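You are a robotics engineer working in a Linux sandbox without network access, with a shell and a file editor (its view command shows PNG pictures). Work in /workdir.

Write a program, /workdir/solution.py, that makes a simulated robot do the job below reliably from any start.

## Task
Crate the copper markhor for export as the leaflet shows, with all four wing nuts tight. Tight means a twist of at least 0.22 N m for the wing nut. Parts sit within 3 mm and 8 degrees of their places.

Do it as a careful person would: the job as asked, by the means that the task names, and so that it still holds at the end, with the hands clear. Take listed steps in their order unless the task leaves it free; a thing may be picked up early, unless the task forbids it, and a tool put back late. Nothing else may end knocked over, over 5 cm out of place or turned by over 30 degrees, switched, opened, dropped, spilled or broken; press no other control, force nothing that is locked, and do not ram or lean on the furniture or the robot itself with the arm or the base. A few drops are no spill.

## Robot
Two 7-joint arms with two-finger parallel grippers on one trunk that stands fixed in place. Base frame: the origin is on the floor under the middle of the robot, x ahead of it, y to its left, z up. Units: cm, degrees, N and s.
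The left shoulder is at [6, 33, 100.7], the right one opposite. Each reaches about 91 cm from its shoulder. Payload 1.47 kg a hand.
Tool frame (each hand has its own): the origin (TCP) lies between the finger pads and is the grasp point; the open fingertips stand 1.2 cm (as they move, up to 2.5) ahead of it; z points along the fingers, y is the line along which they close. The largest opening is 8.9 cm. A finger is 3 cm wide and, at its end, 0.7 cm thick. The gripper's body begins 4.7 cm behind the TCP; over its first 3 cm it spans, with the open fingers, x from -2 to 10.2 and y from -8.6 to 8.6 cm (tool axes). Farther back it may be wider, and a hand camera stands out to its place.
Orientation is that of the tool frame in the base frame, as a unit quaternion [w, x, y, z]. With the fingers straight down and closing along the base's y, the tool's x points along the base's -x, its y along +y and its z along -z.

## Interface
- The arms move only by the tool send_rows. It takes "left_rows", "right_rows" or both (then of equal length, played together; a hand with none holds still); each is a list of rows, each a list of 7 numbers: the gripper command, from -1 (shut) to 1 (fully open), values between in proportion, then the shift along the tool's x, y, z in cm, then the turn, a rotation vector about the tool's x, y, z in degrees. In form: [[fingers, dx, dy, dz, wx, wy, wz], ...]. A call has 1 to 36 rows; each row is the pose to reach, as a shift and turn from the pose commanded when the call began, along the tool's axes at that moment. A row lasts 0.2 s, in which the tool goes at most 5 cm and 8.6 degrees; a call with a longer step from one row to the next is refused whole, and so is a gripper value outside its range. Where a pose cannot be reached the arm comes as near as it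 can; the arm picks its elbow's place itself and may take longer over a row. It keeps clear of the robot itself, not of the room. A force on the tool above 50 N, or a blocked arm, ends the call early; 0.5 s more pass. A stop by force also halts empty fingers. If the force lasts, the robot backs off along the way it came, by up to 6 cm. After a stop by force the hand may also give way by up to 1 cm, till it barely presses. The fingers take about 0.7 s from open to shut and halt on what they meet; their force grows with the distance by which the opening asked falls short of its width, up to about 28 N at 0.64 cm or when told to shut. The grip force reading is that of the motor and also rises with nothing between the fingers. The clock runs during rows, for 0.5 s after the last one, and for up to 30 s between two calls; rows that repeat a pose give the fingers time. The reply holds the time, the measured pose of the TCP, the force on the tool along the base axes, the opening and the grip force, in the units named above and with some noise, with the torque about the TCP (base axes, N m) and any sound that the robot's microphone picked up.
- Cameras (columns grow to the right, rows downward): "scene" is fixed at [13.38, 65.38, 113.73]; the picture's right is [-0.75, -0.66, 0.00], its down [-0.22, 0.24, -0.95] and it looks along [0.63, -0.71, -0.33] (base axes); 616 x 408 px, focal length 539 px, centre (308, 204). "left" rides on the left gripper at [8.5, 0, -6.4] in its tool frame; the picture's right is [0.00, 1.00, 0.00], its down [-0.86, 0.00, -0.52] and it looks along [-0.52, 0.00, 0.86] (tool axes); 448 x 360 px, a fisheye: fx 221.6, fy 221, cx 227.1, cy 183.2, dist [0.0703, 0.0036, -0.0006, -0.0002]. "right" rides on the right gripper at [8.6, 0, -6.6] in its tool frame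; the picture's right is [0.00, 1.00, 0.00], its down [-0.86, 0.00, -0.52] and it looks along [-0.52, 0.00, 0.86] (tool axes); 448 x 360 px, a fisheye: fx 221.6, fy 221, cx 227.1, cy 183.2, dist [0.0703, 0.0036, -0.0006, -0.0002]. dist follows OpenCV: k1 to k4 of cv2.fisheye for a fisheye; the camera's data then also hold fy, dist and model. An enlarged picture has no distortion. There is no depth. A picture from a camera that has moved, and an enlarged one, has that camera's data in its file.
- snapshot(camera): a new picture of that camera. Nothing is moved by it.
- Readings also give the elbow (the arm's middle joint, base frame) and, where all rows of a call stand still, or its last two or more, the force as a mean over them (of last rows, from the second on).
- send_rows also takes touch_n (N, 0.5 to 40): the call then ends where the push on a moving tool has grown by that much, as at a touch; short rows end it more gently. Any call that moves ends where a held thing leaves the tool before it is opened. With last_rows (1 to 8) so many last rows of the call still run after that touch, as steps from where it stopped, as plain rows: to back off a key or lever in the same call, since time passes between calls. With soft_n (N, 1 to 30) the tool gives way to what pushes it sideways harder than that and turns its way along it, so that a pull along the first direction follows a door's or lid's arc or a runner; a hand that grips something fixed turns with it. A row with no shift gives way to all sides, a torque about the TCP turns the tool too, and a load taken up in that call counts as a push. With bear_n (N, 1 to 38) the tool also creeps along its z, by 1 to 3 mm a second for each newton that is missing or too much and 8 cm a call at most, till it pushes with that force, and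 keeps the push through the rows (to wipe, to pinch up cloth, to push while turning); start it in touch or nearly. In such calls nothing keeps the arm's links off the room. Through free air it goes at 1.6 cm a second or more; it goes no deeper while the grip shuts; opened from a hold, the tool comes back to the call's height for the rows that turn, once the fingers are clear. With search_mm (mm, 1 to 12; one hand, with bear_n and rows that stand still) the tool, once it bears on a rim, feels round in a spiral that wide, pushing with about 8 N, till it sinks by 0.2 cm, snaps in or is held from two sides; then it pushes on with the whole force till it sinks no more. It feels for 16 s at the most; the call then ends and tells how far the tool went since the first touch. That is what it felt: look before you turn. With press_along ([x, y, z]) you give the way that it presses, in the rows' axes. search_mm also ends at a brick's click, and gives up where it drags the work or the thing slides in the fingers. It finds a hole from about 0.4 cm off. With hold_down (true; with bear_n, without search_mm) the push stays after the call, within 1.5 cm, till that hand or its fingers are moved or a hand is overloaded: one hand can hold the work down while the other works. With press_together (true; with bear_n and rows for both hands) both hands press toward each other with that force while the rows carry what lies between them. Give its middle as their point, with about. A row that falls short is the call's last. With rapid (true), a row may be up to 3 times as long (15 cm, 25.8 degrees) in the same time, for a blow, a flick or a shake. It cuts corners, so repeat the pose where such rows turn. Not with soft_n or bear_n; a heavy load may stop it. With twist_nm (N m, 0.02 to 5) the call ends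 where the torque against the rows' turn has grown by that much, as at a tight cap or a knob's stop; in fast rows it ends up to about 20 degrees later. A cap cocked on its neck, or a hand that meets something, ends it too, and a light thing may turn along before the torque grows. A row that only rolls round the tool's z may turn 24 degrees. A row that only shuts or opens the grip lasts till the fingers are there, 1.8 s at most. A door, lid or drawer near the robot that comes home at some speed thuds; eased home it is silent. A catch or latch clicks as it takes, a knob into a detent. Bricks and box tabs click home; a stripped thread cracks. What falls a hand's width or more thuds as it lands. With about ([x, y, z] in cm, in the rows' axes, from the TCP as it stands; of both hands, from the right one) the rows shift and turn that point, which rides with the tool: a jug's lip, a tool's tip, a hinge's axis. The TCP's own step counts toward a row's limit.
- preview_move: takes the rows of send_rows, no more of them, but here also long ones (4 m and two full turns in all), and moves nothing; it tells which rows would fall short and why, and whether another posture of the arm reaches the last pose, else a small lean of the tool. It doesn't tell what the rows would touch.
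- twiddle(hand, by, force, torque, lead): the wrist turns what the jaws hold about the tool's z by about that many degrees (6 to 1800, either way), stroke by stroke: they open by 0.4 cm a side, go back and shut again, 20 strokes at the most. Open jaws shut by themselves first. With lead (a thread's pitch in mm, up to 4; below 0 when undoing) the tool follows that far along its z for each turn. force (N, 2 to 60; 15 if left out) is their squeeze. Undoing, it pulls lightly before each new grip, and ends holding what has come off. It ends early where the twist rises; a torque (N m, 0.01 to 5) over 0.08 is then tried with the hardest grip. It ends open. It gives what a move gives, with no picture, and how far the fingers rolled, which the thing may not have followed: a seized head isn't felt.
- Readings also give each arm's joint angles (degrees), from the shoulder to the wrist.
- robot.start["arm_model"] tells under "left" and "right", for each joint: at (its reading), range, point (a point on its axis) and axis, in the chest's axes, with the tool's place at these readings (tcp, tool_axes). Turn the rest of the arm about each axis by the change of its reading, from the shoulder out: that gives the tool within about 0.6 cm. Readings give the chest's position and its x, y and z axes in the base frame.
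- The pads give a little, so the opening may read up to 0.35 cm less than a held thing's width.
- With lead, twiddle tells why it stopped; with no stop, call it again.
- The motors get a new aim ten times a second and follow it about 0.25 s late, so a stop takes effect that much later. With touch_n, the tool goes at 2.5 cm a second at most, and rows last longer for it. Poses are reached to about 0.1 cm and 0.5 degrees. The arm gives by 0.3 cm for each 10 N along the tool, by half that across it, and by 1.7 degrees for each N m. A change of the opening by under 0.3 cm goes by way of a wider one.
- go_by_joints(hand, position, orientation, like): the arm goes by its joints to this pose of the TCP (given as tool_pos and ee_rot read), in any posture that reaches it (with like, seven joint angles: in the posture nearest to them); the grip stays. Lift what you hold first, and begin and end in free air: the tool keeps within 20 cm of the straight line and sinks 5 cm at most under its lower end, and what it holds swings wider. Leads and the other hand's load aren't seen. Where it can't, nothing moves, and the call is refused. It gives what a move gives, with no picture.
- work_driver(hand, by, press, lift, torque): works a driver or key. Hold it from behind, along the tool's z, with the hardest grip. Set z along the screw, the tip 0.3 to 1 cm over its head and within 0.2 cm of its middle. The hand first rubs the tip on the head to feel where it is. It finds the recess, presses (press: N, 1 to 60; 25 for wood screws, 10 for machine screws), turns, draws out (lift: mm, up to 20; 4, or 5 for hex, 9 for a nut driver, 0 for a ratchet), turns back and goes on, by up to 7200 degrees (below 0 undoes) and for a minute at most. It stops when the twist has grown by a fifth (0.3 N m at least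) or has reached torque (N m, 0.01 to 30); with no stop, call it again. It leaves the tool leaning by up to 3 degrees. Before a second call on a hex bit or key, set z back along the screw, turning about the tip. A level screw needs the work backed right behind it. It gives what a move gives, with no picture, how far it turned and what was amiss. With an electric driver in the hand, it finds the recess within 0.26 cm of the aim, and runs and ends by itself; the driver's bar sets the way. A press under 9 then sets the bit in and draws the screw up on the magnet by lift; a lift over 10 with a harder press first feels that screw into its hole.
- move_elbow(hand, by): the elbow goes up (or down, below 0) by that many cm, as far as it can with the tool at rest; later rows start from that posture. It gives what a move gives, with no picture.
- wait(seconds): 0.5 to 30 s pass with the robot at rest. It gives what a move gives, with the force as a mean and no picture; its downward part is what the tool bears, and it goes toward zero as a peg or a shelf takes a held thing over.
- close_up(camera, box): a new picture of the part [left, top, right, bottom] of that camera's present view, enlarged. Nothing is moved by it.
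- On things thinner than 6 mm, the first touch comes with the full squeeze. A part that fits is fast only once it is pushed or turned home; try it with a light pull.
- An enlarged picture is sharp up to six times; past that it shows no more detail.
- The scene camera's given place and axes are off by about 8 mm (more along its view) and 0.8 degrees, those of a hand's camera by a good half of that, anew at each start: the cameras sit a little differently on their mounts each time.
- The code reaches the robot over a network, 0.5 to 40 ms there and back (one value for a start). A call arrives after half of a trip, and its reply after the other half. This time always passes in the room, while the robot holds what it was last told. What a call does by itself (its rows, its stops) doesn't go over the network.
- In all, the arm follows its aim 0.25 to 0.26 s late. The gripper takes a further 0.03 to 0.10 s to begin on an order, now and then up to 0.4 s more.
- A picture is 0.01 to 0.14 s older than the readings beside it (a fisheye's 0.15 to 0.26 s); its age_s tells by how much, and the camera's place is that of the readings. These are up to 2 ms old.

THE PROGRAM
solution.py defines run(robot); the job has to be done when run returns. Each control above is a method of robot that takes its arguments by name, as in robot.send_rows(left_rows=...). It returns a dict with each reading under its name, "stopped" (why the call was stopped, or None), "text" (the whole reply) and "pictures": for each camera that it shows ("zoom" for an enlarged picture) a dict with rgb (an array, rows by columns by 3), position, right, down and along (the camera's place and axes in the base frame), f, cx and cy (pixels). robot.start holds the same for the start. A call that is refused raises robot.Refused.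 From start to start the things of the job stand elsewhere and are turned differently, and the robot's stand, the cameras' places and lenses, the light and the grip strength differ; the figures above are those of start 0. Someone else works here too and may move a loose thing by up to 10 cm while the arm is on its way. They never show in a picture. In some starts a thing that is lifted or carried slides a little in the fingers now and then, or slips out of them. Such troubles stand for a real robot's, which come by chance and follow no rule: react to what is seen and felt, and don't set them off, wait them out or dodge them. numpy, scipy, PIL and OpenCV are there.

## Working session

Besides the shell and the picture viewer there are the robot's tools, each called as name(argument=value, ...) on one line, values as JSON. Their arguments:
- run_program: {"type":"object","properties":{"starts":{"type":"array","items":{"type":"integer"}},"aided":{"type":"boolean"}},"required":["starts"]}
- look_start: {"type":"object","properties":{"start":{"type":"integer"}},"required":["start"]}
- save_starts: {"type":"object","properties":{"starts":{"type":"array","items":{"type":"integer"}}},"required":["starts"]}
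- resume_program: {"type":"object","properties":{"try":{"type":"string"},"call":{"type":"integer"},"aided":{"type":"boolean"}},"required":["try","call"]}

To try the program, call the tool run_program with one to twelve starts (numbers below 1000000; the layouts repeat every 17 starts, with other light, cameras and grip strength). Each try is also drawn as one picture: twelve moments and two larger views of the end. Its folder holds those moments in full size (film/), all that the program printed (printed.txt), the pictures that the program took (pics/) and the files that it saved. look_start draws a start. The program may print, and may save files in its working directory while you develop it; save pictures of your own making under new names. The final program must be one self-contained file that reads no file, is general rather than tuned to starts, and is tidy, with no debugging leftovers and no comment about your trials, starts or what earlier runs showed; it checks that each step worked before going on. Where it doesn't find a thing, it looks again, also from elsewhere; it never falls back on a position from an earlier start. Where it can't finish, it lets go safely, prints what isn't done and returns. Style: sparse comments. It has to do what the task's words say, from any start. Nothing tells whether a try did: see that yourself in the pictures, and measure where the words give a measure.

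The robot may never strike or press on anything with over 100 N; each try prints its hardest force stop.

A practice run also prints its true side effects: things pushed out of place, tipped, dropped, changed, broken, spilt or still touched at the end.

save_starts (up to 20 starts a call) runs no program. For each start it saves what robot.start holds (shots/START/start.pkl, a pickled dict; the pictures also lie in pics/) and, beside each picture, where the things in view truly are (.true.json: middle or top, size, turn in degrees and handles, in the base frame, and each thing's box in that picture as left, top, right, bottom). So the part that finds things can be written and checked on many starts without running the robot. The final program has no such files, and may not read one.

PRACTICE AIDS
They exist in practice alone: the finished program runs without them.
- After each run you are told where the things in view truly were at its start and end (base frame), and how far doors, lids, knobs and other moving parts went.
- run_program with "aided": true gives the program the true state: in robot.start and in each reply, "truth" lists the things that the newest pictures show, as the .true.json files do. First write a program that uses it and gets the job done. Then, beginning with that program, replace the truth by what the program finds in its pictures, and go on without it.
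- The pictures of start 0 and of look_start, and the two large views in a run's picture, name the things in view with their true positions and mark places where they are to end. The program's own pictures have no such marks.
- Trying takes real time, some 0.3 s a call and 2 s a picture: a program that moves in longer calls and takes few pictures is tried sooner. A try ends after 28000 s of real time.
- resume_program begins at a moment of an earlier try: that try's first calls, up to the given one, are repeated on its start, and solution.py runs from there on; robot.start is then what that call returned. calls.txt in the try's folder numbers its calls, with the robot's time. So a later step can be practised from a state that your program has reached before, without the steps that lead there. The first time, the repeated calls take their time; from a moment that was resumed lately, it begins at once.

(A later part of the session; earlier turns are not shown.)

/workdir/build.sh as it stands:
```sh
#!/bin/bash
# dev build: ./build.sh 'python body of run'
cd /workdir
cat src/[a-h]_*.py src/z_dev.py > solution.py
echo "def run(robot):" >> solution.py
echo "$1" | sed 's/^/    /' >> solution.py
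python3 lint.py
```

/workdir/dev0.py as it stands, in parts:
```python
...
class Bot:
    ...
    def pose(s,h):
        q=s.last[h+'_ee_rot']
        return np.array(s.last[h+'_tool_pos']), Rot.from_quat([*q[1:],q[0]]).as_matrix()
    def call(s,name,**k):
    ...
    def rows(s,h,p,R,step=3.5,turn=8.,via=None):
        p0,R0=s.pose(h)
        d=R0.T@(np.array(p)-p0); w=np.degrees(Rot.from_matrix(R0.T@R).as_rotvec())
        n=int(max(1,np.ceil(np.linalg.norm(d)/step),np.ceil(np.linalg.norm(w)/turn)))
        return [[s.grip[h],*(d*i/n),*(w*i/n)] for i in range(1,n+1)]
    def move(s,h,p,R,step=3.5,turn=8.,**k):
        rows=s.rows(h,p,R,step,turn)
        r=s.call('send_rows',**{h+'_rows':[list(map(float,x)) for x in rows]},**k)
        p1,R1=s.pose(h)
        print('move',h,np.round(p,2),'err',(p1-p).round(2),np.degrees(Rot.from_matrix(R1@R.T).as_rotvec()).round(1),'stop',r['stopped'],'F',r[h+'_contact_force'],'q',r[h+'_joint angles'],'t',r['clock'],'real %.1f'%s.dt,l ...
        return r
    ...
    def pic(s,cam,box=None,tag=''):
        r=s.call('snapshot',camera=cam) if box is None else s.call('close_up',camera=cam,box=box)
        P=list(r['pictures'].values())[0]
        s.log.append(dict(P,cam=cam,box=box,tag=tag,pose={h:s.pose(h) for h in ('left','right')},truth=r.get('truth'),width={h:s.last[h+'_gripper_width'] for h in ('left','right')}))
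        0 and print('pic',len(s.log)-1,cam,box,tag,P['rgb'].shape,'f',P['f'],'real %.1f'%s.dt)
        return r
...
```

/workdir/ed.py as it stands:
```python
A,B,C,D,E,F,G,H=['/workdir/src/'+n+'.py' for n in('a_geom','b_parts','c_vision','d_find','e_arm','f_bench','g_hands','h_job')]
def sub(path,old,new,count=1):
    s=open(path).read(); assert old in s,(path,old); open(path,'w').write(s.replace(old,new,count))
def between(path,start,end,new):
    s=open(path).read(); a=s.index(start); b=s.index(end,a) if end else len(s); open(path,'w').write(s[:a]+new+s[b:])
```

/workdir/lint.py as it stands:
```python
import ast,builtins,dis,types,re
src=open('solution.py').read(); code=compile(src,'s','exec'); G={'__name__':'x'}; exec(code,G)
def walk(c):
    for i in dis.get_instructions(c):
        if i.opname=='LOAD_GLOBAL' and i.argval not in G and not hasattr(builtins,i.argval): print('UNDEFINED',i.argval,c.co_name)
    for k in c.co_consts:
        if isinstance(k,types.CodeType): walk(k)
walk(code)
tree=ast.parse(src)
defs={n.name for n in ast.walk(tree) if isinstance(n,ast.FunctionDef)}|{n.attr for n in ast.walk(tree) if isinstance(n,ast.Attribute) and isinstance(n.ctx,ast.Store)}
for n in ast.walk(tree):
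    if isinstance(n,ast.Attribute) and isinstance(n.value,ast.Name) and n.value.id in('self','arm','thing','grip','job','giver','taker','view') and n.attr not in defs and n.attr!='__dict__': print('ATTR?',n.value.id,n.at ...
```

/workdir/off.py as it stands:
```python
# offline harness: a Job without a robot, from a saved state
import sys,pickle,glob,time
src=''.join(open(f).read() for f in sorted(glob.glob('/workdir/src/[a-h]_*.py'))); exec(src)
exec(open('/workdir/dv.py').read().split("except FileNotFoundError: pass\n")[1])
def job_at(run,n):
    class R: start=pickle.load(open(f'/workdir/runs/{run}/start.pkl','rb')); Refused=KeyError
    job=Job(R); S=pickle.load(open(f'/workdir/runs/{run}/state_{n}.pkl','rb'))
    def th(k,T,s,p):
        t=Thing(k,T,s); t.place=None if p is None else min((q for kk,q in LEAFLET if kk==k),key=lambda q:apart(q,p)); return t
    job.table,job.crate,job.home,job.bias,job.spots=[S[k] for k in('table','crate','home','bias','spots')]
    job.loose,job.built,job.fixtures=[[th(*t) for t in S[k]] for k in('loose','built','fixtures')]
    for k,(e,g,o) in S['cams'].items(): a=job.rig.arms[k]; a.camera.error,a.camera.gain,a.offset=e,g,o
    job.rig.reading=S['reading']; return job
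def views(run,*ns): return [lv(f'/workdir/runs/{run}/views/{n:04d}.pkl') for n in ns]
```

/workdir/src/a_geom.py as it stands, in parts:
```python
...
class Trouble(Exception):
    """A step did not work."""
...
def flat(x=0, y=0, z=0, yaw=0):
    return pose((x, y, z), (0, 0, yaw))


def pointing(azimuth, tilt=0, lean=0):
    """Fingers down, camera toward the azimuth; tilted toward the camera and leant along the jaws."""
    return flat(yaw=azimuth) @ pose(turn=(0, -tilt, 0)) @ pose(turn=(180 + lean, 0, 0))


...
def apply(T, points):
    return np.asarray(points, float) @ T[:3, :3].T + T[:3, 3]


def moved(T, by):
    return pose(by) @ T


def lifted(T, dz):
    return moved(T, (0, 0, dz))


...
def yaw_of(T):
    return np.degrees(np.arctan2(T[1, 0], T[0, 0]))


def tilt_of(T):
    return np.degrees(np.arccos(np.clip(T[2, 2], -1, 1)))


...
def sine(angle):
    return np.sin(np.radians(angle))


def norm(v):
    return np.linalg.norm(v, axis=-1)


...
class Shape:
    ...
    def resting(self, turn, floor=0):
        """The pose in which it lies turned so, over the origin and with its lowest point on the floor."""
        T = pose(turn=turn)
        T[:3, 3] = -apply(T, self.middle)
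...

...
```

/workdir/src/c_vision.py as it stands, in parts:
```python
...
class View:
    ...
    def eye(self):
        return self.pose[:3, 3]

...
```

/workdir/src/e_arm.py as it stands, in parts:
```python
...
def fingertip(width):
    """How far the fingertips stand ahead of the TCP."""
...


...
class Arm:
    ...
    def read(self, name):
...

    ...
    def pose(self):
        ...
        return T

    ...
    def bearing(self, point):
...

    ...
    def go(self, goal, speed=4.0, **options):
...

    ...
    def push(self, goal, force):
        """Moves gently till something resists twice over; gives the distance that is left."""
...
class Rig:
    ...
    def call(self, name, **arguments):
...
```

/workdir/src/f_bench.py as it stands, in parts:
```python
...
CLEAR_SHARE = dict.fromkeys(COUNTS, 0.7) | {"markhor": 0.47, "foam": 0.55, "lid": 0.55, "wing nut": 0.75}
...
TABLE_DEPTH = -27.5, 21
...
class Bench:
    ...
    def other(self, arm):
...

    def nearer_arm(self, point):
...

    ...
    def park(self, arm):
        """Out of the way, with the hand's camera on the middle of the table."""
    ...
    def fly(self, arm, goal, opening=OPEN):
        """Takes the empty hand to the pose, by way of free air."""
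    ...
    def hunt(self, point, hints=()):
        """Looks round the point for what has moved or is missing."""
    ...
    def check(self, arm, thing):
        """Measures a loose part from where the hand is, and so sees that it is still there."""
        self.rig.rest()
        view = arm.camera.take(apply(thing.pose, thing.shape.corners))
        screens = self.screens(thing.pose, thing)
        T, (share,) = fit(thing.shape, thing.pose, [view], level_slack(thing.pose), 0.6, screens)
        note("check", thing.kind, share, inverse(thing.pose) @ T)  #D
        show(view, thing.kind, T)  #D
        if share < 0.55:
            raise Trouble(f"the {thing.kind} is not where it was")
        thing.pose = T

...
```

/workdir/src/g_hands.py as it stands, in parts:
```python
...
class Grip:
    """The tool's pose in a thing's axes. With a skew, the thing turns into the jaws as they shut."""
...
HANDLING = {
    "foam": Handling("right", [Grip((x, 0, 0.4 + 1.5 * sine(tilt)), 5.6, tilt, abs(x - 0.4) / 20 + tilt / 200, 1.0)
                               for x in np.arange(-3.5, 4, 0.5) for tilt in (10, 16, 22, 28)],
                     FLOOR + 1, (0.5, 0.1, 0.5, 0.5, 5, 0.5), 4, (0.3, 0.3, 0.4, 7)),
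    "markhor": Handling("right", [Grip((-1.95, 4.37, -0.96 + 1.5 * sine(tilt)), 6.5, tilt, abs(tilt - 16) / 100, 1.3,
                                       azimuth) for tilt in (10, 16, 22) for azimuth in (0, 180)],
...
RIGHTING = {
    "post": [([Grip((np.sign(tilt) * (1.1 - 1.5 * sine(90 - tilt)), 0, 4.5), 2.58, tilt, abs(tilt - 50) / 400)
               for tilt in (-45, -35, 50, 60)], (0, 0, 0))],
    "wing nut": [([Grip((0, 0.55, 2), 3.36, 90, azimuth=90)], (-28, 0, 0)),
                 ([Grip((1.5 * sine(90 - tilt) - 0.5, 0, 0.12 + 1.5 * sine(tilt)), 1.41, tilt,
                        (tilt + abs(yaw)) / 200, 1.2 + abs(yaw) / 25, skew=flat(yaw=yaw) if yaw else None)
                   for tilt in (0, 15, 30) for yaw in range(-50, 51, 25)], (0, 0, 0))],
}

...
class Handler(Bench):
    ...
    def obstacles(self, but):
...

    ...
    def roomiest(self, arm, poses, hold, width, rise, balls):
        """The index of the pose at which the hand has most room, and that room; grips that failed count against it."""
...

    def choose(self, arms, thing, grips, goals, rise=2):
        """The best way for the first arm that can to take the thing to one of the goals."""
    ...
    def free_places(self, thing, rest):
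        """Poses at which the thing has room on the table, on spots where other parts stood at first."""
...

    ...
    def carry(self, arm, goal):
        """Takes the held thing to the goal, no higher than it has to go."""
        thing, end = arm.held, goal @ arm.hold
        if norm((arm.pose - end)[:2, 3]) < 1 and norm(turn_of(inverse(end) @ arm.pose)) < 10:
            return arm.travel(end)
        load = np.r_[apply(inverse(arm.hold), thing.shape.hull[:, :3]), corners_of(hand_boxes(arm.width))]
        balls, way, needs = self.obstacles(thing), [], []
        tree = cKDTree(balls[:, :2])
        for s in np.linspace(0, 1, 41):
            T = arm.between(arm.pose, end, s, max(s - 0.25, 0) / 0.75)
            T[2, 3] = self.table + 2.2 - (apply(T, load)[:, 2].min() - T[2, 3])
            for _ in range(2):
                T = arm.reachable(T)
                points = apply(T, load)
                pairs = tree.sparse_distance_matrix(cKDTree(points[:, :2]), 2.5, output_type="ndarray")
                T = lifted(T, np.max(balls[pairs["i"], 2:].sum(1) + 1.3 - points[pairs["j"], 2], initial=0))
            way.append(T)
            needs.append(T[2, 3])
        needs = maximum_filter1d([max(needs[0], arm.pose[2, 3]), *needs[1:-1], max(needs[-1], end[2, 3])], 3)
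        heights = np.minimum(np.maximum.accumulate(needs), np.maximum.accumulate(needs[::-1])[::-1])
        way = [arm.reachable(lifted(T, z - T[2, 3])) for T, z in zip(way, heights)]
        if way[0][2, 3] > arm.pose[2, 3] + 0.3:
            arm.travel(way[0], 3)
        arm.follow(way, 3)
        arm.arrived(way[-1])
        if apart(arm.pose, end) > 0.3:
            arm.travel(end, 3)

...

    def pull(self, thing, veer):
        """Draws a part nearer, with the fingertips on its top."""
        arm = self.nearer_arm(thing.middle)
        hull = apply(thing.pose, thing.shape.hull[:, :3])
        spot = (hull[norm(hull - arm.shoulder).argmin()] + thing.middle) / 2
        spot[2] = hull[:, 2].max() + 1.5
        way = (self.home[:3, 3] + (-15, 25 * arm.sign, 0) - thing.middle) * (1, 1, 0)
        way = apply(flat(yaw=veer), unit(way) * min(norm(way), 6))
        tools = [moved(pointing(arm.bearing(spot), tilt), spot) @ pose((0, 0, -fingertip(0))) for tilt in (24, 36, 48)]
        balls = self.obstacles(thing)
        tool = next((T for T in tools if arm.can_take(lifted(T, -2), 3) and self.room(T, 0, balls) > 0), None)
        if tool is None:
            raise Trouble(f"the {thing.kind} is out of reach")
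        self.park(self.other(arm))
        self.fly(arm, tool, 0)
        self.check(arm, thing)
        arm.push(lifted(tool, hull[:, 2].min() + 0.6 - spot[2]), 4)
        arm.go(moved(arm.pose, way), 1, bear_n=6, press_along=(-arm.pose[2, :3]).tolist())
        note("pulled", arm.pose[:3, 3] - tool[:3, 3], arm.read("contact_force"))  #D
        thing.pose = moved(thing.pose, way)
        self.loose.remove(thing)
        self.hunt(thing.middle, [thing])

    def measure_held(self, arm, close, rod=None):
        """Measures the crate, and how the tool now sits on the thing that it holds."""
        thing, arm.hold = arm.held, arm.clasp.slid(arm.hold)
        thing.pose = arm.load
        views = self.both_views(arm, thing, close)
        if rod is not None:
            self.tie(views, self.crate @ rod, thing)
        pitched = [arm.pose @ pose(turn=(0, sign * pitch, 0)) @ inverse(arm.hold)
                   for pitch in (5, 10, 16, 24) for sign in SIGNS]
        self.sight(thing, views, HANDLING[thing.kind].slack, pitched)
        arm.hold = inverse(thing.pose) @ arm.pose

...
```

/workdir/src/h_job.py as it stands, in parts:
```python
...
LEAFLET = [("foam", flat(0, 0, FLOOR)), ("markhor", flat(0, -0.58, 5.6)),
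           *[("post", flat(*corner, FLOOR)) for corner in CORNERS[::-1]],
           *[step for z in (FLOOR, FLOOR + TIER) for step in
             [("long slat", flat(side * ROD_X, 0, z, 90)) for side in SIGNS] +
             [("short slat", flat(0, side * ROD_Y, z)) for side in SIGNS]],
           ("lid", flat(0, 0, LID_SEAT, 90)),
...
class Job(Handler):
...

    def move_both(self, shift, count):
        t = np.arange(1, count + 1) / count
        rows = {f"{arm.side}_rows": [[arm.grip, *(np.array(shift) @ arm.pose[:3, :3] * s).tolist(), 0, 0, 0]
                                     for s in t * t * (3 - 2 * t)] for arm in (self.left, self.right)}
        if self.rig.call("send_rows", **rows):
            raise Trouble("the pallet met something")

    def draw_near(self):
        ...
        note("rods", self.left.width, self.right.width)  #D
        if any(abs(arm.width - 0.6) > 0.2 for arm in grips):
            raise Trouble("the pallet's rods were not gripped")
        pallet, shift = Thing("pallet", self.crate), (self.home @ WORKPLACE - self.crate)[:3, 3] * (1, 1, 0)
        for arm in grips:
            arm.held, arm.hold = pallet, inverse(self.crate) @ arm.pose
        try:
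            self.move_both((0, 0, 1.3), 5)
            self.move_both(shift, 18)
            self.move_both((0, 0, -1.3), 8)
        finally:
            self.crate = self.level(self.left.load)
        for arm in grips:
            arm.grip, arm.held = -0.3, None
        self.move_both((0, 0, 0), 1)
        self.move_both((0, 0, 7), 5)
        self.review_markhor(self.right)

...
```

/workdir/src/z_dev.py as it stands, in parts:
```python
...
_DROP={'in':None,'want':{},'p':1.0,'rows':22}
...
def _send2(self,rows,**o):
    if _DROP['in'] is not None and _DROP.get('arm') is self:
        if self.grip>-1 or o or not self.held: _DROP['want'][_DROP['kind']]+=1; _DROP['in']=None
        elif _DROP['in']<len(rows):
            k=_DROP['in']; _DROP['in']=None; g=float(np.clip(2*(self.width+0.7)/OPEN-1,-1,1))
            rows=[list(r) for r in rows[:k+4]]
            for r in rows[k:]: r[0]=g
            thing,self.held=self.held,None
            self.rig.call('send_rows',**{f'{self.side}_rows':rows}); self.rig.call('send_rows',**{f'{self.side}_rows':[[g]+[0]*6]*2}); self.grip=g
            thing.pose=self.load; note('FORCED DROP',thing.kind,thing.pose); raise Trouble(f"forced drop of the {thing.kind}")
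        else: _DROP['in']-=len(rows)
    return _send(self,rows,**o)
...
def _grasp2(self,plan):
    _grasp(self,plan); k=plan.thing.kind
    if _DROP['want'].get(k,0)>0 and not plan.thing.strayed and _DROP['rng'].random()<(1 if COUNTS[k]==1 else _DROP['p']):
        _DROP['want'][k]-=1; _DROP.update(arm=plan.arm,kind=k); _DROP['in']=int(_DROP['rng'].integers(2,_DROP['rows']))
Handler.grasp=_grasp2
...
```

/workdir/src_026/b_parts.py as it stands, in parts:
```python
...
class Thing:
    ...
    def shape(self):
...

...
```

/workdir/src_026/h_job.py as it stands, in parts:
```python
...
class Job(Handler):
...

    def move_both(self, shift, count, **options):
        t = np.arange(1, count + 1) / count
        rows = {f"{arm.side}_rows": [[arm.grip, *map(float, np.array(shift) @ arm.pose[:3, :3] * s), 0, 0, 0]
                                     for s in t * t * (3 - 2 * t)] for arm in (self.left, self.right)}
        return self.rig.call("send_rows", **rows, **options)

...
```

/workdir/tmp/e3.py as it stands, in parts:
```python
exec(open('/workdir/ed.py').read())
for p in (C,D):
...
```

View /workdir/runs/030_start7/film.png

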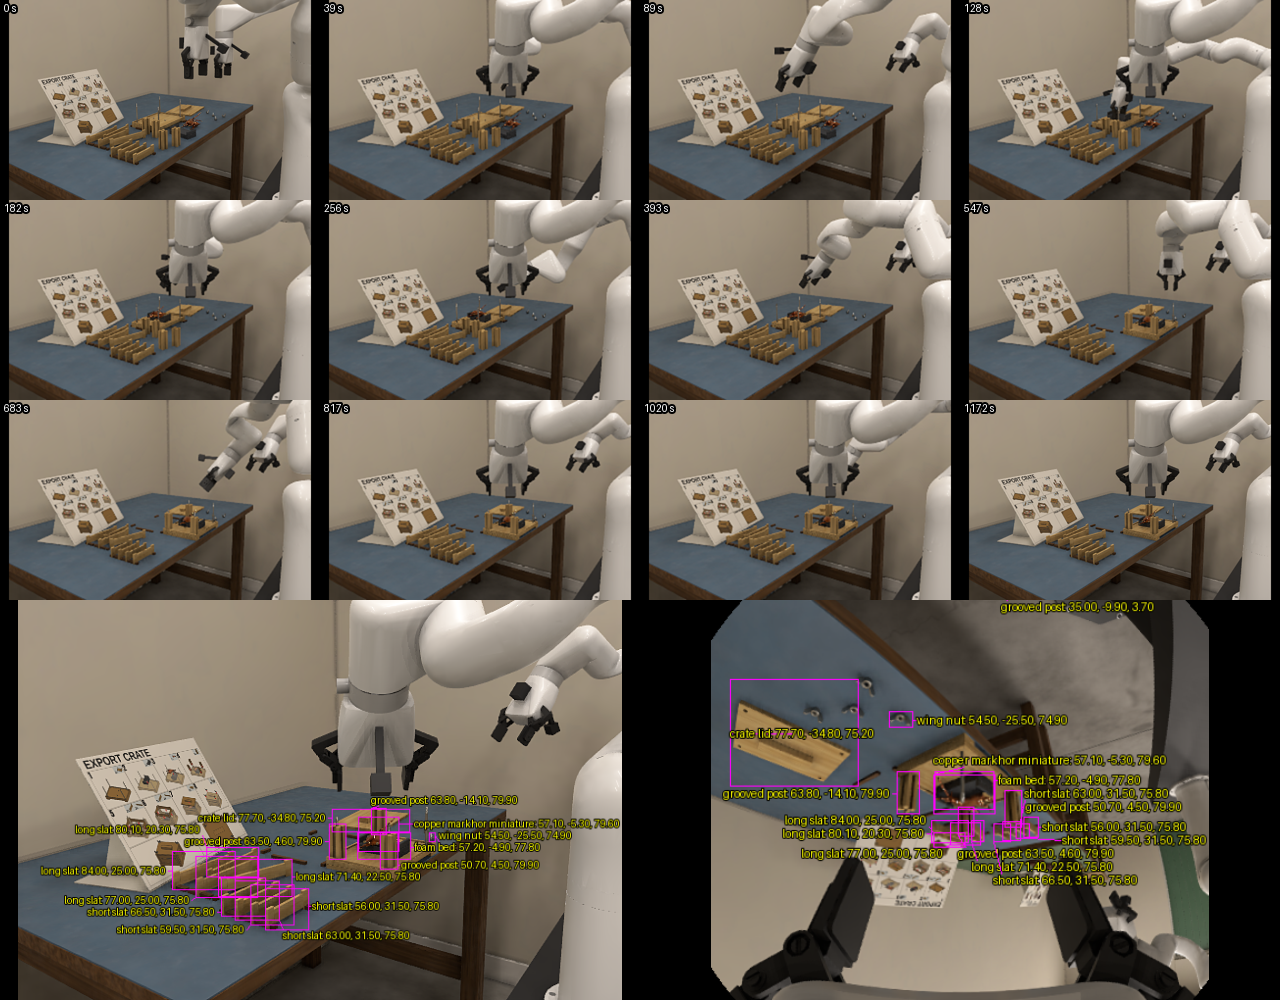

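```bash
cd /workdir && for n in 148 149 150 151 257 258 259 343 344 345 346; do grep -E "^$n " runs/030_start7/texts.txt | tr '|' '\n' | grep -E "^$n|_pos|contact|width|gripper_force|stop|heard" | tr '\n' '|' | sed 's/_tool_pos//g; s/_contact_force/F/g; s/_gripper_//g; s/send_rows {} //' | cut -c1-420; echo; done; grep -E "^(13|14|15|16|24|25|26|27|33|34)[0-9] crate" runs/030_start7/notes.txt; grep -E "calibrate" runs/030_start7/notes.txt
```

```text
148 clock: 195.3 | left: [69.21, 4.42, 82.94] | leftF: [-0.5, -0.3, 0.7] | leftwidth: 0.62 | leftforce: 27.7 | right: [80.99, -14.65, 83.01] | rightF: [-0.7, -1.6, 0.1] | rightwidth: 0.55 | rightforce: 27.7 |

149 clock: 196.9 | left: [69.2, 4.38, 84.35] | leftF: [-1.3, -0.8, 0.8] | leftwidth: 0.62 | leftforce: 27.3 | right: [81.02, -14.6, 84.05] | rightF: [0.3, 1.3, -7.5] | rightwidth: 0.6 | rightforce: 27.2 |

150 clock: 199.2 | left: [62.69, 4.8, 84.32] | leftF: [1.2, -0.6, -0.4] | leftwidth: 0.01 | leftforce: 22.4 | right: [74.69, -14.45, 85.97] | rightF: [1.1, 0.2, 1.2] | rightwidth: 0.0 | rightforce: 22.2 | stopped in row 9 (right hand): the held thing left the tool; the commanded pose is now the measured one|

151 clock: 200.5 | left: [62.58, 4.96, 92.06] | leftF: [0.2, 0.2, 0.1] | leftwidth: 0.01 | leftforce: 23.3 | right: [74.54, -14.54, 85.65] | rightF: [0.3, -0.2, 0.0] | rightwidth: 0.0 | rightforce: 23.0 |

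257 clock: 321.3 | left: [69.32, 4.33, 82.9] | leftF: [0.7, 0.1, 0.6] | leftwidth: 0.61 | leftforce: 27.5 | right: [81.11, -14.7, 83.01] | rightF: [-0.1, -0.7, 0.5] | rightwidth: 0.55 | rightforce: 27.7 |

258 clock: 323.6 | left: [69.24, 4.33, 84.16] | leftF: [1.0, 0.2, 0.4] | leftwidth: 0.61 | leftforce: 27.4 | right: [81.16, -14.62, 84.15] | rightF: [-1.0, 0.5, -6.2] | rightwidth: 0.61 | rightforce: 27.8 |

259 clock: 325.9 | left: [63.26, 4.71, 84.3] | leftF: [3.1, -0.5, 3.5] | leftwidth: 0.48 | leftforce: 26.5 | right: [75.17, -14.72, 86.0] | rightF: [0.9, 0.5, 1.1] | rightwidth: 0.0 | rightforce: 22.2 | stopped in row 9 (right hand): the held thing left the tool; the commanded pose is now the measured one|

343 clock: 414.1 | left: [69.16, 4.43, 82.97] | leftF: [0.6, 1.4, 0.2] | leftwidth: 0.61 | leftforce: 28.0 | right: [80.84, -14.59, 83.17] | rightF: [-0.2, -2.0, -0.2] | rightwidth: 0.56 | rightforce: 26.9 |

344 clock: 415.6 | left: [69.1, 4.38, 84.21] | leftF: [-1.0, 1.3, -1.6] | leftwidth: 0.61 | leftforce: 27.6 | right: [80.97, -14.49, 84.43] | rightF: [0.2, -0.7, -3.0] | rightwidth: 0.58 | rightforce: 27.6 |

345 clock: 419.7 | left: [50.89, 4.27, 84.17] | leftF: [-1.7, 0.5, -3.1] | leftwidth: 0.61 | leftforce: 27.8 | right: [62.72, -14.63, 84.37] | rightF: [2.3, -1.5, -1.9] | rightwidth: 0.58 | rightforce: 27.5 |

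346 clock: 421.9 | left: [50.98, 4.26, 82.97] | leftF: [-0.6, 0.3, -0.1] | leftwidth: 0.61 | leftforce: 27.2 | right: [62.83, -14.6, 83.19] | rightF: [0.4, -2.3, -1.6] | rightwidth: 0.58 | rightforce: 27.8 |

134 crate left 0.91 <75.54 -5.01 73.80|0.0 -0.0 0.4>
135 crate left 0.90 <75.53 -5.01 73.79|0.0 0.0 0.4>
139 crate right 0.89 <75.54 -5.03 73.83|0.0 -0.0 0.1>
140 crate right 0.90 <75.54 -5.02 73.84|0.0 0.0 0.1>
158 crate right 0.26 <69.51 -4.65 73.93|-0.6 0.8 0.6>
244 crate left 0.91 <75.62 -5.08 73.80|0.0 -0.1 0.4>
245 crate left 0.91 <75.62 -5.09 73.80|0.0 0.0 0.4>
249 crate right 0.89 <75.64 -5.08 73.82|0.0 0.0 0.1>
250 crate right 0.89 <75.65 -5.09 73.83|0.0 0.0 0.1>
270 crate right 0.31 <69.72 -4.93 73.80|-0.4 -0.0 0.2>
330 crate left 0.91 <75.42 -4.93 73.82|0.0 0.0 0.4>
334 crate right 0.89 <75.43 -4.92 73.83|0.0 -0.0 0.1>
335 crate right 0.89 <75.43 -4.93 73.83|0.0 0.0 0.1>
21 calibrate right <75.45 -5.00 73.79|0.0 0.0 0.0> [0.91 0.90 0.90 0.95] <0.13 -0.23 0.04|0.4 0.1 0.2>
54 calibrate left <75.58 -4.91 73.91|0.0 0.0 0.4> [0.94 0.93 0.91 0.96] <-0.33 -0.08 0.17|-0.0 0.1 -0.2>
```

```bash
cd /workdir && grep -vE "found|shares|crate (left|right)|down|  off|sight|check|gripped|swept|ends" runs/030_start8/notes.txt | awk '$1>=170' | cut -c1-150 | head -90
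```

```text
186 guess post 0.86 [64.93 12.52 77.48] 0.14
195 examine post 0.96 [64.97 12.50 77.61] 0.52
205 choose post left <0.00 0.00 7.68|180.0 0.0 0.0> <63.53 4.26 76.05|0.0 0.0 0.6> 0.69
235 == 3 built; real 241 s, clock 302
235 choose post left <-0.64 0.00 7.60|178.5 -0.0 23.5> <63.71 -14.37 76.01|0.0 0.0 0.4> 0.70
260 == 4 built; real 263 s, clock 331
260 choose post left <0.00 0.00 7.68|180.0 0.0 0.0> <50.87 4.07 76.07|0.0 0.0 0.4> 0.69
290 == 5 built; real 288 s, clock 362
290 choose post left <0.00 0.00 7.68|180.0 0.0 0.0> <50.84 -14.47 76.05|0.0 0.0 -89.7> 0.69
319 == 6 built; real 315 s, clock 395
319 choose long slat left <5.40 0.00 4.17|180.0 0.0 0.0> <50.88 -5.17 76.02|0.0 0.0 -89.6> 0.67
365 == 7 built; real 365 s, clock 442
365 choose long slat left <5.40 0.00 4.17|180.0 0.0 0.0> <63.50 -4.89 76.01|0.0 0.0 88.7> 0.67
379 FORCED DROP long slat <64.31 -2.84 86.68|0.1 0.1 88.8>
379 TROUBLE forced drop of the long slat
395 guess long slat 0.74 [66.52 3.08 75.86] 1.96
404 examine long slat 0.97 [66.59 3.13 76.03] 1.97
404 choose long slat left <5.40 0.00 4.17|180.0 0.0 0.0> <63.59 -4.91 76.06|0.0 0.0 88.8> -0.01
436 == 8 built; real 481 s, clock 569
436 choose short slat left <2.40 0.00 4.17|180.0 0.0 0.0> <57.07 -14.12 76.01|0.0 0.0 178.7> 0.67
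469 == 9 built; real 517 s, clock 612
469 choose short slat left <2.40 0.00 4.17|180.0 0.0 0.0> <57.48 4.55 76.03|0.0 0.0 -1.3> 0.60
503 == 10 built; real 550 s, clock 651
503 choose long slat left <5.40 0.25 4.16|172.0 0.0 0.0> <50.92 -4.56 79.75|-0.0 -0.0 -91.4> 0.67
536 == 11 built; real 586 s, clock 693
536 choose long slat left <5.40 0.61 4.07|160.0 0.0 0.0> <63.55 -4.91 79.74|0.0 0.0 88.6> 0.67
569 == 12 built; real 624 s, clock 730
569 choose short slat left <2.40 0.00 4.17|180.0 0.0 0.0> <57.23 -14.13 79.72|0.0 0.0 179.0> 0.67
644 == 13 built; real 710 s, clock 801
644 choose short slat left <2.40 0.00 4.17|180.0 0.0 0.0> <57.54 4.52 79.72|0.0 0.0 -1.6> 0.67
676 == 14 built; real 748 s, clock 840
676 choose lid right <3.00 0.00 3.57|180.0 0.0 0.0> <57.24 -4.75 83.42|0.0 0.0 88.6> 0.67
696   ~ row 14 (right hand): the held thing left the tool []
696 TROUBLE the lid slipped out of the right hand
711 gone wing nut [70.25 -20.21 74.65]
711 guess lid 0.71 [70.41 -28.49 76.01] 5.29
720 examine lid 0.92 [70.38 -28.55 76.07] 5.57
720 guess wing nut 0.47 [50.47 -14.14 85.88] 7.83
729 examine wing nut 0.41 [51.47 -15.31 83.54] 89.73
729 guess wing nut 0.33 [67.09 -16.01 74.35] 93.57
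738 examine wing nut 0.39 [66.90 -16.32 75.63] 89.05
738 choose lid right <3.00 0.00 3.57|180.0 0.0 0.0> <57.30 -4.79 83.47|0.0 0.0 88.7> 0.67
777 == 15 built; real 879 s, clock 985
777 choose wing nut right <0.00 0.00 2.85|180.0 0.0 0.0> <50.73 -13.97 84.71|0.0 0.0 -1.3> 0.65
796   ~  ['heard: thud']
797 FORCED DROP wing nut <51.26 -14.78 86.60|-0.2 0.2 128.2>
797 TROUBLE forced drop of the wing nut
812 guess wing nut 0.69 [52.71 -17.04 74.99] 1.12
821 examine wing nut 0.98 [52.80 -17.04 74.91] 0.51
821 guess wing nut 0.46 [50.26 -17.07 74.00] 93.96
830 examine wing nut 0.46 [50.27 -16.60 73.96] 95.19
830 guess wing nut 0.34 [64.62 -15.84 85.36] 5.54
839 examine wing nut 0.53 [64.81 -15.90 74.38] 90.36
839 choose wing nut right <0.00 0.00 2.85|180.0 0.0 0.0> <50.78 -13.85 84.61|0.0 0.0 -1.3> 0.52
861 rod 0.93 0.67 [-0.15 -0.10 0.00] [-0.49 0.71 0.00]
864   ~ row 3 (right hand): it sank and bears again, or is held from two sides []
864 felt [-0.05 -0.20 -0.63] [0.00 0.10 -0.40]
875 == 16 built; real 1000 s, clock 1123
875 choose wing nut right <0.00 0.00 2.85|180.0 0.0 0.0> <63.90 4.55 84.61|0.0 0.0 -1.5> 0.58
897 rod 0.91 0.68 [-0.03 -0.03 0.00] [0.16 0.17 0.00]
901   ~ row 3 (right hand): it sank and bears again, or is held from two sides []
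901 felt [-0.05 0.01 -0.46] [-0.30 -0.10 0.50]
912 == 17 built; real 1044 s, clock 1167
912 TROUBLE the wing nut is out of reach
927 guess wing nut 0.71 [52.78 -17.06 74.69] 0.37
936 examine wing nut 0.98 [52.81 -17.03 74.92] 0.40
936 guess wing nut 0.55 [70.70 -19.91 74.57] 4.10
945 examine wing nut 0.98 [70.64 -20.01 74.94] 0.21
945 choose wing nut right <0.00 0.00 2.85|180.0 0.0 0.0> <51.23 4.87 84.60|0.0 0.0 -1.7> 0.68
968 rod 0.95 0.84 [-0.00 -0.04 0.00] [-0.14 0.30 0.00]
980 == 18 built; real 1128 s, clock 1265
980 TROUBLE the wing nut is out of reach
994 guess wing nut 0.72 [52.78 -17.05 74.78] 0.35
1003 examine wing nut 0.98 [52.80 -17.02 74.96] 0.43
1003 TROUBLE the wing nut is out of reach
1016 guess wing nut 0.71 [52.75 -17.07 74.75] 1.57
1025 examine wing nut 0.98 [52.81 -17.03 74.90] 0.56
1025 TROUBLE the wing nut is out of reach
1038 guess wing nut 0.70 [52.72 -17.09 74.85] 1.82
1047 examine wing nut 0.96 [52.78 -17.04 74.99] 0.79
1047 TROUBLE the wing nut is out of reach
1060 guess wing nut 0.71 [52.75 -17.07 74.69] 1.45
1069 examine wing nut 0.97 [52.81 -17.04 74.92] 0.56
1069 TROUBLE the wing nut is out of reach
1082 guess wing nut 0.72 [52.75 -17.07 74.71] 1.36
1091 examine wing nut 0.98 [52.83 -17.04 74.86] 0.71
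1091 TROUBLE the wing nut is out of reach
1104 guess wing nut 0.69 [52.75 -17.09 74.69] 2.14
1113 examine wing nut 0.96 [52.82 -17.02 74.92] 0.98
1113 TROUBLE the wing nut is out of reach
```

```bash
cd /workdir && for n in 147 148 149 150 151 258 259 343 344 345; do grep -E "^$n " runs/030_start7/texts.txt | tr '|' '\n' | grep -E "^$n|right_(tool|ee|joint|elbow|wrist)|chest pos|row|reach" | tr '\n' '|' | sed 's/_tool_pos//g; s/_contact_force/F/g; s/_gripper_//g; s/send_rows {} //' | cut -c1-420; echo; done; grep -h "rods" runs/02[6-9]*/notes.txt runs/030_start8/notes.txt | tr '\n' ' '; for d in 029_start1 029_start4 030_start8; do n=$(grep -m1 rods runs/$d/notes.txt | cut -d' ' -f1); for k in 0 1 2; do grep -E "^$((n+k)) " runs/$d/texts.txt | tr '|' '\n' | grep -E "right_(tool|contact|joint)|left_(tool|contact)" | tr '\n' '|' | sed 's/_tool_pos//g; s/_contact_force/F/g'; echo; done; done
```

```text
147 clock: 194.2 | right: [80.99, -14.64, 83.01] | right_ee_rot: [-0.024, 0.974, 0.123, 0.189] | right_wrist_torque: [0.0, 0.0, -0.01] | right_joint angles: [13.3, 55.8, 0.7, 63.1, -0.5, 39.1, -0.4] | right_elbow: [32.2, -26.89, 112.98] | chest position: [0.01, -0.01, 100.7] |

148 clock: 195.3 | right: [80.99, -14.65, 83.01] | right_ee_rot: [-0.024, 0.974, 0.123, 0.189] | right_wrist_torque: [0.0, 0.0, 0.04] | right_joint angles: [13.3, 55.8, 0.7, 63.1, -0.5, 39.1, -0.5] | right_elbow: [32.2, -26.89, 112.98] | chest position: [0.01, -0.01, 100.7] |

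149 clock: 196.9 | right: [81.02, -14.6, 84.05] | right_ee_rot: [-0.015, 0.974, 0.125, 0.19] | right_wrist_torque: [-0.54, -0.19, 0.0] | right_joint angles: [13.9, 55.1, 0.1, 62.7, -1.2, 40.3, 0.1] | right_elbow: [32.12, -26.34, 113.42] | chest position: [0.02, -0.01, 100.7] |

150 clock: 199.2 | right: [74.69, -14.45, 85.97] | right_ee_rot: [-0.024, 0.972, 0.121, 0.202] | right_wrist_torque: [-0.05, 0.08, 0.01] | right_joint angles: [15.1, 38.7, 0.1, 88.7, -1.3, 29.1, 2.0] | right_elbow: [27.35, -27.01, 120.17] | chest position: [0.02, -0.01, 100.7] | stopped in row 9 (right hand): the held thing left the tool; the commanded pose is now the measured one|

151 clock: 200.5 | right: [74.54, -14.54, 85.65] | right_ee_rot: [-0.023, 0.972, 0.121, 0.199] | right_wrist_torque: [-0.01, -0.04, -0.01] | right_joint angles: [15.1, 38.9, 0.1, 88.8, -1.3, 29.2, 2.0] | right_elbow: [27.79, -27.12, 120.32] | chest position: [0.01, -0.01, 100.7] |

258 clock: 323.6 | right: [81.16, -14.62, 84.15] | right_ee_rot: [-0.017, 0.973, 0.125, 0.192] | right_wrist_torque: [-0.48, -0.26, 0.01] | right_joint angles: [13.9, 55.2, -0.1, 62.5, -0.8, 40.2, -0.2] | right_elbow: [32.24, -26.86, 113.1] | chest position: [0.02, -0.01, 100.7] |

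259 clock: 325.9 | right: [75.17, -14.72, 86.0] | right_ee_rot: [-0.016, 0.971, 0.12, 0.204] | right_wrist_torque: [-0.02, 0.08, -0.01] | right_joint angles: [15.8, 39.5, -1.0, 87.5, -1.7, 29.5, 2.4] | right_elbow: [27.63, -27.04, 119.87] | chest position: [-0.0, -0.0, 100.7] | stopped in row 9 (right hand): the held thing left the tool; the commanded pose is now the measured one|

343 clock: 414.1 | right: [80.84, -14.59, 83.17] | right_ee_rot: [-0.024, 0.974, 0.12, 0.192] | right_wrist_torque: [-0.03, 0.03, -0.02] | right_joint angles: [13.4, 55.0, 0.6, 64.3, -0.4, 38.3, -0.1] | right_elbow: [32.52, -26.79, 113.18] | chest position: [0.01, -0.01, 100.7] |

344 clock: 415.6 | right: [80.97, -14.49, 84.43] | right_ee_rot: [-0.023, 0.974, 0.119, 0.191] | right_wrist_torque: [-0.05, 0.0, 0.01] | right_joint angles: [13.5, 54.6, 0.6, 63.0, -0.5, 40.2, 0.0] | right_elbow: [31.97, -26.7, 113.43] | chest position: [0.02, -0.01, 100.7] |

345 clock: 419.7 | right: [62.72, -14.63, 84.37] | right_ee_rot: [-0.023, 0.974, 0.119, 0.191] | right_wrist_torque: [-0.05, 0.01, -0.06] | right_joint angles: [19.6, 21.6, -1.6, 119.3, -3.4, 17.1, 7.3] | right_elbow: [20.81, -28.25, 126.46] | chest position: [0.02, -0.01, 100.7] |

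137 rods 0.60 0.57 [-0.10 1.10 0.30] [-0.30 -1.00 -0.70] 141 rods 0.59 0.55 [0.40 2.00 0.30] [0.40 -1.10 0.70] 148 rods 0.60 0.54 [-0.20 1.10 -0.30] [-0.30 -0.20 0.30] 141 rods 0.58 0.55 [-0.50 -0.20 1.20] [0.00 -1.80 1.30] 144 rods 0.58 0.57 [-0.30 -0.40 -0.40] [-0.60 1.10 0.50] 156 rods 0.61 0.55 150 rods 0.62 0.58 186 rods 0.61 0.57 155 rods 0.59 0.56 138 rods 0.60 0.57  left: [69.11, 4.36, 82.86] | leftF: [1.3, 2.4, 0.3] | right: [80.9, -14.62, 83.21] | rightF: [0.9, -3.1, 0.0] | right_joint angles: [13.4, 55.4, 0.6, 63.6, -0.5, 39.1, -0.3] |
 left: [68.97, 4.28, 84.07] | leftF: [-1.2, 1.1, -3.2] | right: [80.88, -14.61, 84.27] | rightF: [0.5, -1.2, -2.6] | right_joint angles: [13.4, 54.6, 0.6, 63.1, -0.4, 40.4, -0.3] |
 left: [50.93, 4.35, 84.06] | leftF: [-2.5, 2.5, -3.1] | right: [62.71, -14.65, 84.36] | rightF: [1.1, -2.2, -2.3] | right_joint angles: [19.5, 21.6, -1.6, 119.1, -3.4, 17.4, 7.0] |
 left: [69.38, 4.37, 82.97] | leftF: [1.0, 1.6, 0.7] | right: [81.17, -14.61, 83.25] | rightF: [1.0, -2.1, -0.3] | right_joint angles: [13.3, 56.2, 0.6, 62.0, -0.2, 39.9, -0.8] |
 left: [69.24, 4.33, 84.19] | leftF: [-1.1, 0.1, -3.4] | right: [81.17, -14.56, 84.36] | rightF: [1.0, -1.3, -2.9] | right_joint angles: [13.3, 55.4, 0.6, 61.5, -0.2, 41.2, -0.8] |
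 left: [50.95, 4.18, 84.22] | leftF: [-1.8, 1.9, -2.3] | right: [62.7, -14.77, 84.32] | rightF: [1.1, -1.8, -2.2] | right_joint angles: [19.1, 21.6, -1.3, 119.2, -2.9, 17.4, 6.2] |
 left: [69.09, 4.45, 82.93] | leftF: [-2.7, 1.0, 0.6] | right: [81.1, -14.54, 83.06] | rightF: [0.3, -1.4, -0.4] | right_joint angles: [13.7, 56.4, 0.2, 61.7, -0.4, 40.2, 0.1] |
 left: [69.13, 4.42, 84.08] | leftF: [-1.5, 2.3, -2.2] | right: [81.08, -14.6, 84.33] | rightF: [1.2, -3.1, -2.7] | right_joint angles: [13.7, 55.3, 0.2, 61.6, -0.5, 41.5, 0.2] |
 left: [50.73, 4.25, 84.06] | leftF: [-1.1, 2.1, -4.0] | right: [62.75, -14.71, 84.27] | rightF: [1.9, -2.5, -4.0] | right_joint angles: [19.8, 21.8, -1.9, 118.8, -3.5, 17.9, 7.4] |
```

```bash
cd /workdir && cat > tmp/e4.py <<'E'
exec(open('/workdir/ed.py').read())
sub(F,'        if share < 0.55:\n            raise Trouble(f"the {thing.kind} is not where it was")','        if share < 0.8 * CLEAR_SHARE[thing.kind]:\n            raise Trouble(f"the {thing.kind} is not where it was")')
sub(H,'''    def move_both(self, shift, count):''','''    def move_both(self, shift, count, **options):''')
sub(H,'''self.rig.call("send_rows", **rows):''','''self.rig.call("send_rows", **rows, **options):''')
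sub(H,'''            self.move_both(shift, 18)
''','''            if abs(self.left.read("contact_force")[2] - self.right.read("contact_force")[2]) > 4.5:
                self.move_both((0, 0, -1.1), 5)
                raise Trouble("the pallet slid in the fingers")
            self.move_both(shift, 18, touch_n=9)
''')
sub(G,'''            T[2, 3] = self.table + 2.2 - (apply(T, load)[:, 2].min() - T[2, 3])
''','''            T[2, 3] = self.table + 2.2 - (apply(T, load)[:, 2].min() - T[2, 3])
            T[0, 3] += max(self.home[0, 3] + TABLE_DEPTH[0] + 9 - T[0, 3], 0) * sine(180 * s) ** 0.5 * (s < 1)
''')
sub(G,'''                   for tilt in (0, 15, 30) for yaw in range(-50, 51, 25)], (0, 0, 0))],
''','''                   for tilt in (0, 15, 30) for yaw in range(-50, 51, 25)], (0, 0, 0)),
                 ([Grip(apply(flat(yaw=90 + yaw), (1.5 * sine(90 - tilt) - 0.9, 0, 0.12 + 1.5 * sine(tilt))),
                        3.4 * sine(90 - yaw), tilt, (tilt + abs(yaw)) / 200, azimuth=90 + yaw)
                   for tilt in (20, 32) for yaw in range(-24, 25, 12)], (0, 0, 0))],
''')
between(G,'    def pull(self, thing, veer):','    def measure_held(','''    def pull(self, thing, veer):
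        """Draws a part to where it is nearer and has more room, with a corner of the fingertips on its top."""
        arm, balls = self.nearer_arm(thing.middle), self.obstacles(thing)
        hull, tree = apply(thing.pose, thing.shape.hull[:, :3]), cKDTree(balls[:, :2])
        haven = self.home[:3, 3] + (-14, 27 * arm.sign, 0)
        way = max((apply(flat(yaw=yaw), (5, 0, 0)) for yaw in range(0, 360, 20)),
                  key=lambda way: sum(min(tree.query((hull + s * way)[:, :2])[0].min(), 4) for s in (0.3, 0.6, 1))
                  - norm(thing.middle + way - haven) / 2)
        way = apply(flat(yaw=veer), way)
        lead = hull[(hull @ way).argmax()]
        spot = thing.middle + (lead - thing.middle) * max(1 - 2.5 / norm(lead - thing.middle), 0)
        top, bottom = ((*spot[:2], z) for z in (hull[:, 2].max() + 1, hull[:, 2].min() + 0.4))
        tools = [moved(pointing(arm.bearing(spot) + turn, tilt), top) @ pose((1.5, 0, -fingertip(0)))
                 for turn in (0, -40, 40, -80, 80) for tilt in (24, 36, 48)]
        index, room = self.roomiest(arm, [lifted(T, -1.2) for T in tools], np.eye(4), 0, 4, balls)
        if room < 0:
            raise Trouble(f"the {thing.kind} is out of reach")
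        self.park(self.other(arm))
        self.fly(arm, lifted(tools[index], 2), 0)
        arm.push(moved(tools[index], np.subtract(bottom, top)), 3)
        arm.go(moved(arm.pose, way), 1, bear_n=4, press_along=(-arm.pose[2, :3]).tolist())
        note("pulled", way, arm.pose[:3, 3] - tools[index][:3, 3], arm.read("contact_force"))  #D
        thing.pose = moved(thing.pose, way)
        self.loose.remove(thing)
        self.hunt(thing.middle, [thing])

''')
E
python3 tmp/e4.py; cat > tmp/t3.py <<'E'
exec(open('/workdir/off.py').read())
def note(*a): print(*[np.round(x[:3,3],1) if getattr(x,'shape',0)==(4,4) else x for x in a])
job=job_at('030_start8',980); nut=[t for t in job.loose if t.kind=='wing nut'][0]
print(nut.middle, yaw_of(nut.pose))
note=lambda *a:None
c=job.crate
for name,(x,y) in dict(right=(-4,-12.3),right2=(2,-13.5),left=(0,12.3),far=(9.4,0),far2=(11,3)).items():
  line=name+': '
  for yaw in range(0,180,15):
    nut.pose=c@flat(x,y,0,yaw); r='-'
    goals=[job.crate@LEAFLET[-1][1]@t for t in nut.shape.turns]
    if job.choose([job.right,job.left],nut,HANDLING['wing nut'].grips,goals,2): r='P'
    else:
      for k,(grips,lean) in enumerate(RIGHTING['wing nut']):
        if job.choose([job.right,job.left],nut,grips,job.free_places(nut,nut.shape.resting(lean))): r=str(k); break
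    line+=r
  print(line)
E
time python3 tmp/t3.py
```

```text
[ 52.81 -17.03  74.92] 156.05885638031822
right: ------------
right2: 211111P11111
left: 22211-1-1122
far: 1-----------
far2: ------------
real	0m40.566s
user	0m38.896s
sys	0m0.321s
```

```bash
cd /workdir && cat > tmp/t4.py <<'E'
exec(open('/workdir/off.py').read())
job=job_at('030_start8',980); nut=[t for t in job.loose if t.kind=='wing nut'][0]; c=job.crate
class Done(Exception): pass
def fly(arm,T,o): print('   ',arm.side,T[:3,3],'az %.0f tilt %.0f'%(yaw_of(T),180-tilt_of(T))); raise Done
job.fly=fly; job.park=lambda a:None
for name,(x,y) in dict(right=(-4,-12.3),left=(0,12.3),far=(9.4,0),far2=(11,3),far3=(10,-9),out=(28,-25)).items():
    nut.pose=c@flat(x,y,0,30); print(name)
    try: job.pull(nut,0)
    except Done: pass
    except Trouble as t: print('   ',t)
E
time python3 tmp/t4.py; python3 - <<'E'
exec(open('/workdir/ed.py').read())
Z='/workdir/src/z_dev.py'
sub(Z,"        elif _DROP['in']<len(rows):\n","        elif _DROP['in']<len(rows) and (self.pose@pose(rows[min(_DROP['in']+3,len(rows)-1)][1:4]))[0,3]<55: _DROP['want'][_DROP['kind']]+=1; _DROP['in']=None\n        elif _DROP['in']<len(rows):\n")
sub(Z,"integers(2,_DROP['rows'])","integers(_DROP.get('from',2),_DROP['rows'])")
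E
```

```text
right
    the wing nut is out of reach
left
    the wing nut is out of reach
far
    the wing nut is out of reach
far2
    the wing nut is out of reach
far3
    right [ 67.13 -14.73  81.27] az 97 tilt 48
out
    right [ 84.91 -30.45  81.36] az 2 tilt 24
real	0m2.032s
user	0m2.029s
sys	0m0.127s
```

```bash
cd /workdir && python3 - <<'E'
exec(open('/workdir/ed.py').read())
sub(G,'''        tools = [moved(pointing(arm.bearing(spot) + turn, tilt), top) @ pose((1.5, 0, -fingertip(0)))
                 for turn in (0, -40, 40, -80, 80) for tilt in (24, 36, 48)]
''','''        tools = [moved(pointing(yaw, *slant), top) @ pose((1.2, 0, -fingertip(0))) for yaw in range(-90, 91, 30)
                 for slant in ((24, 0), (36, 0), (48, 0), (0, 0), (10, 36), (10, -36))]
''')
E
python3 tmp/t4.py; ./build.sh "_DROP['want']={'post':3,'long slat':2,'short slat':2,'wing nut':2}; _DROP['p']=0.8; _DROP['from']=8; _DROP['rows']=20; job=make_job(robot); dev(job.work); job.stand_clear()"
```

```text
right
    right [ 53.77 -18.23  80.68] az 0 tilt 37
left
    left [58.51  9.1  80.68] az 0 tilt 37
far
    right [67.9  -4.91 80.96] az 0 tilt 0
far2
    right [69.59 -1.96 80.96] az 0 tilt 0
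far3
    right [ 67.02 -14.93  81.05] az 90 tilt 48
out
    right [ 84.63 -30.46  81.24] az 0 tilt 24
```

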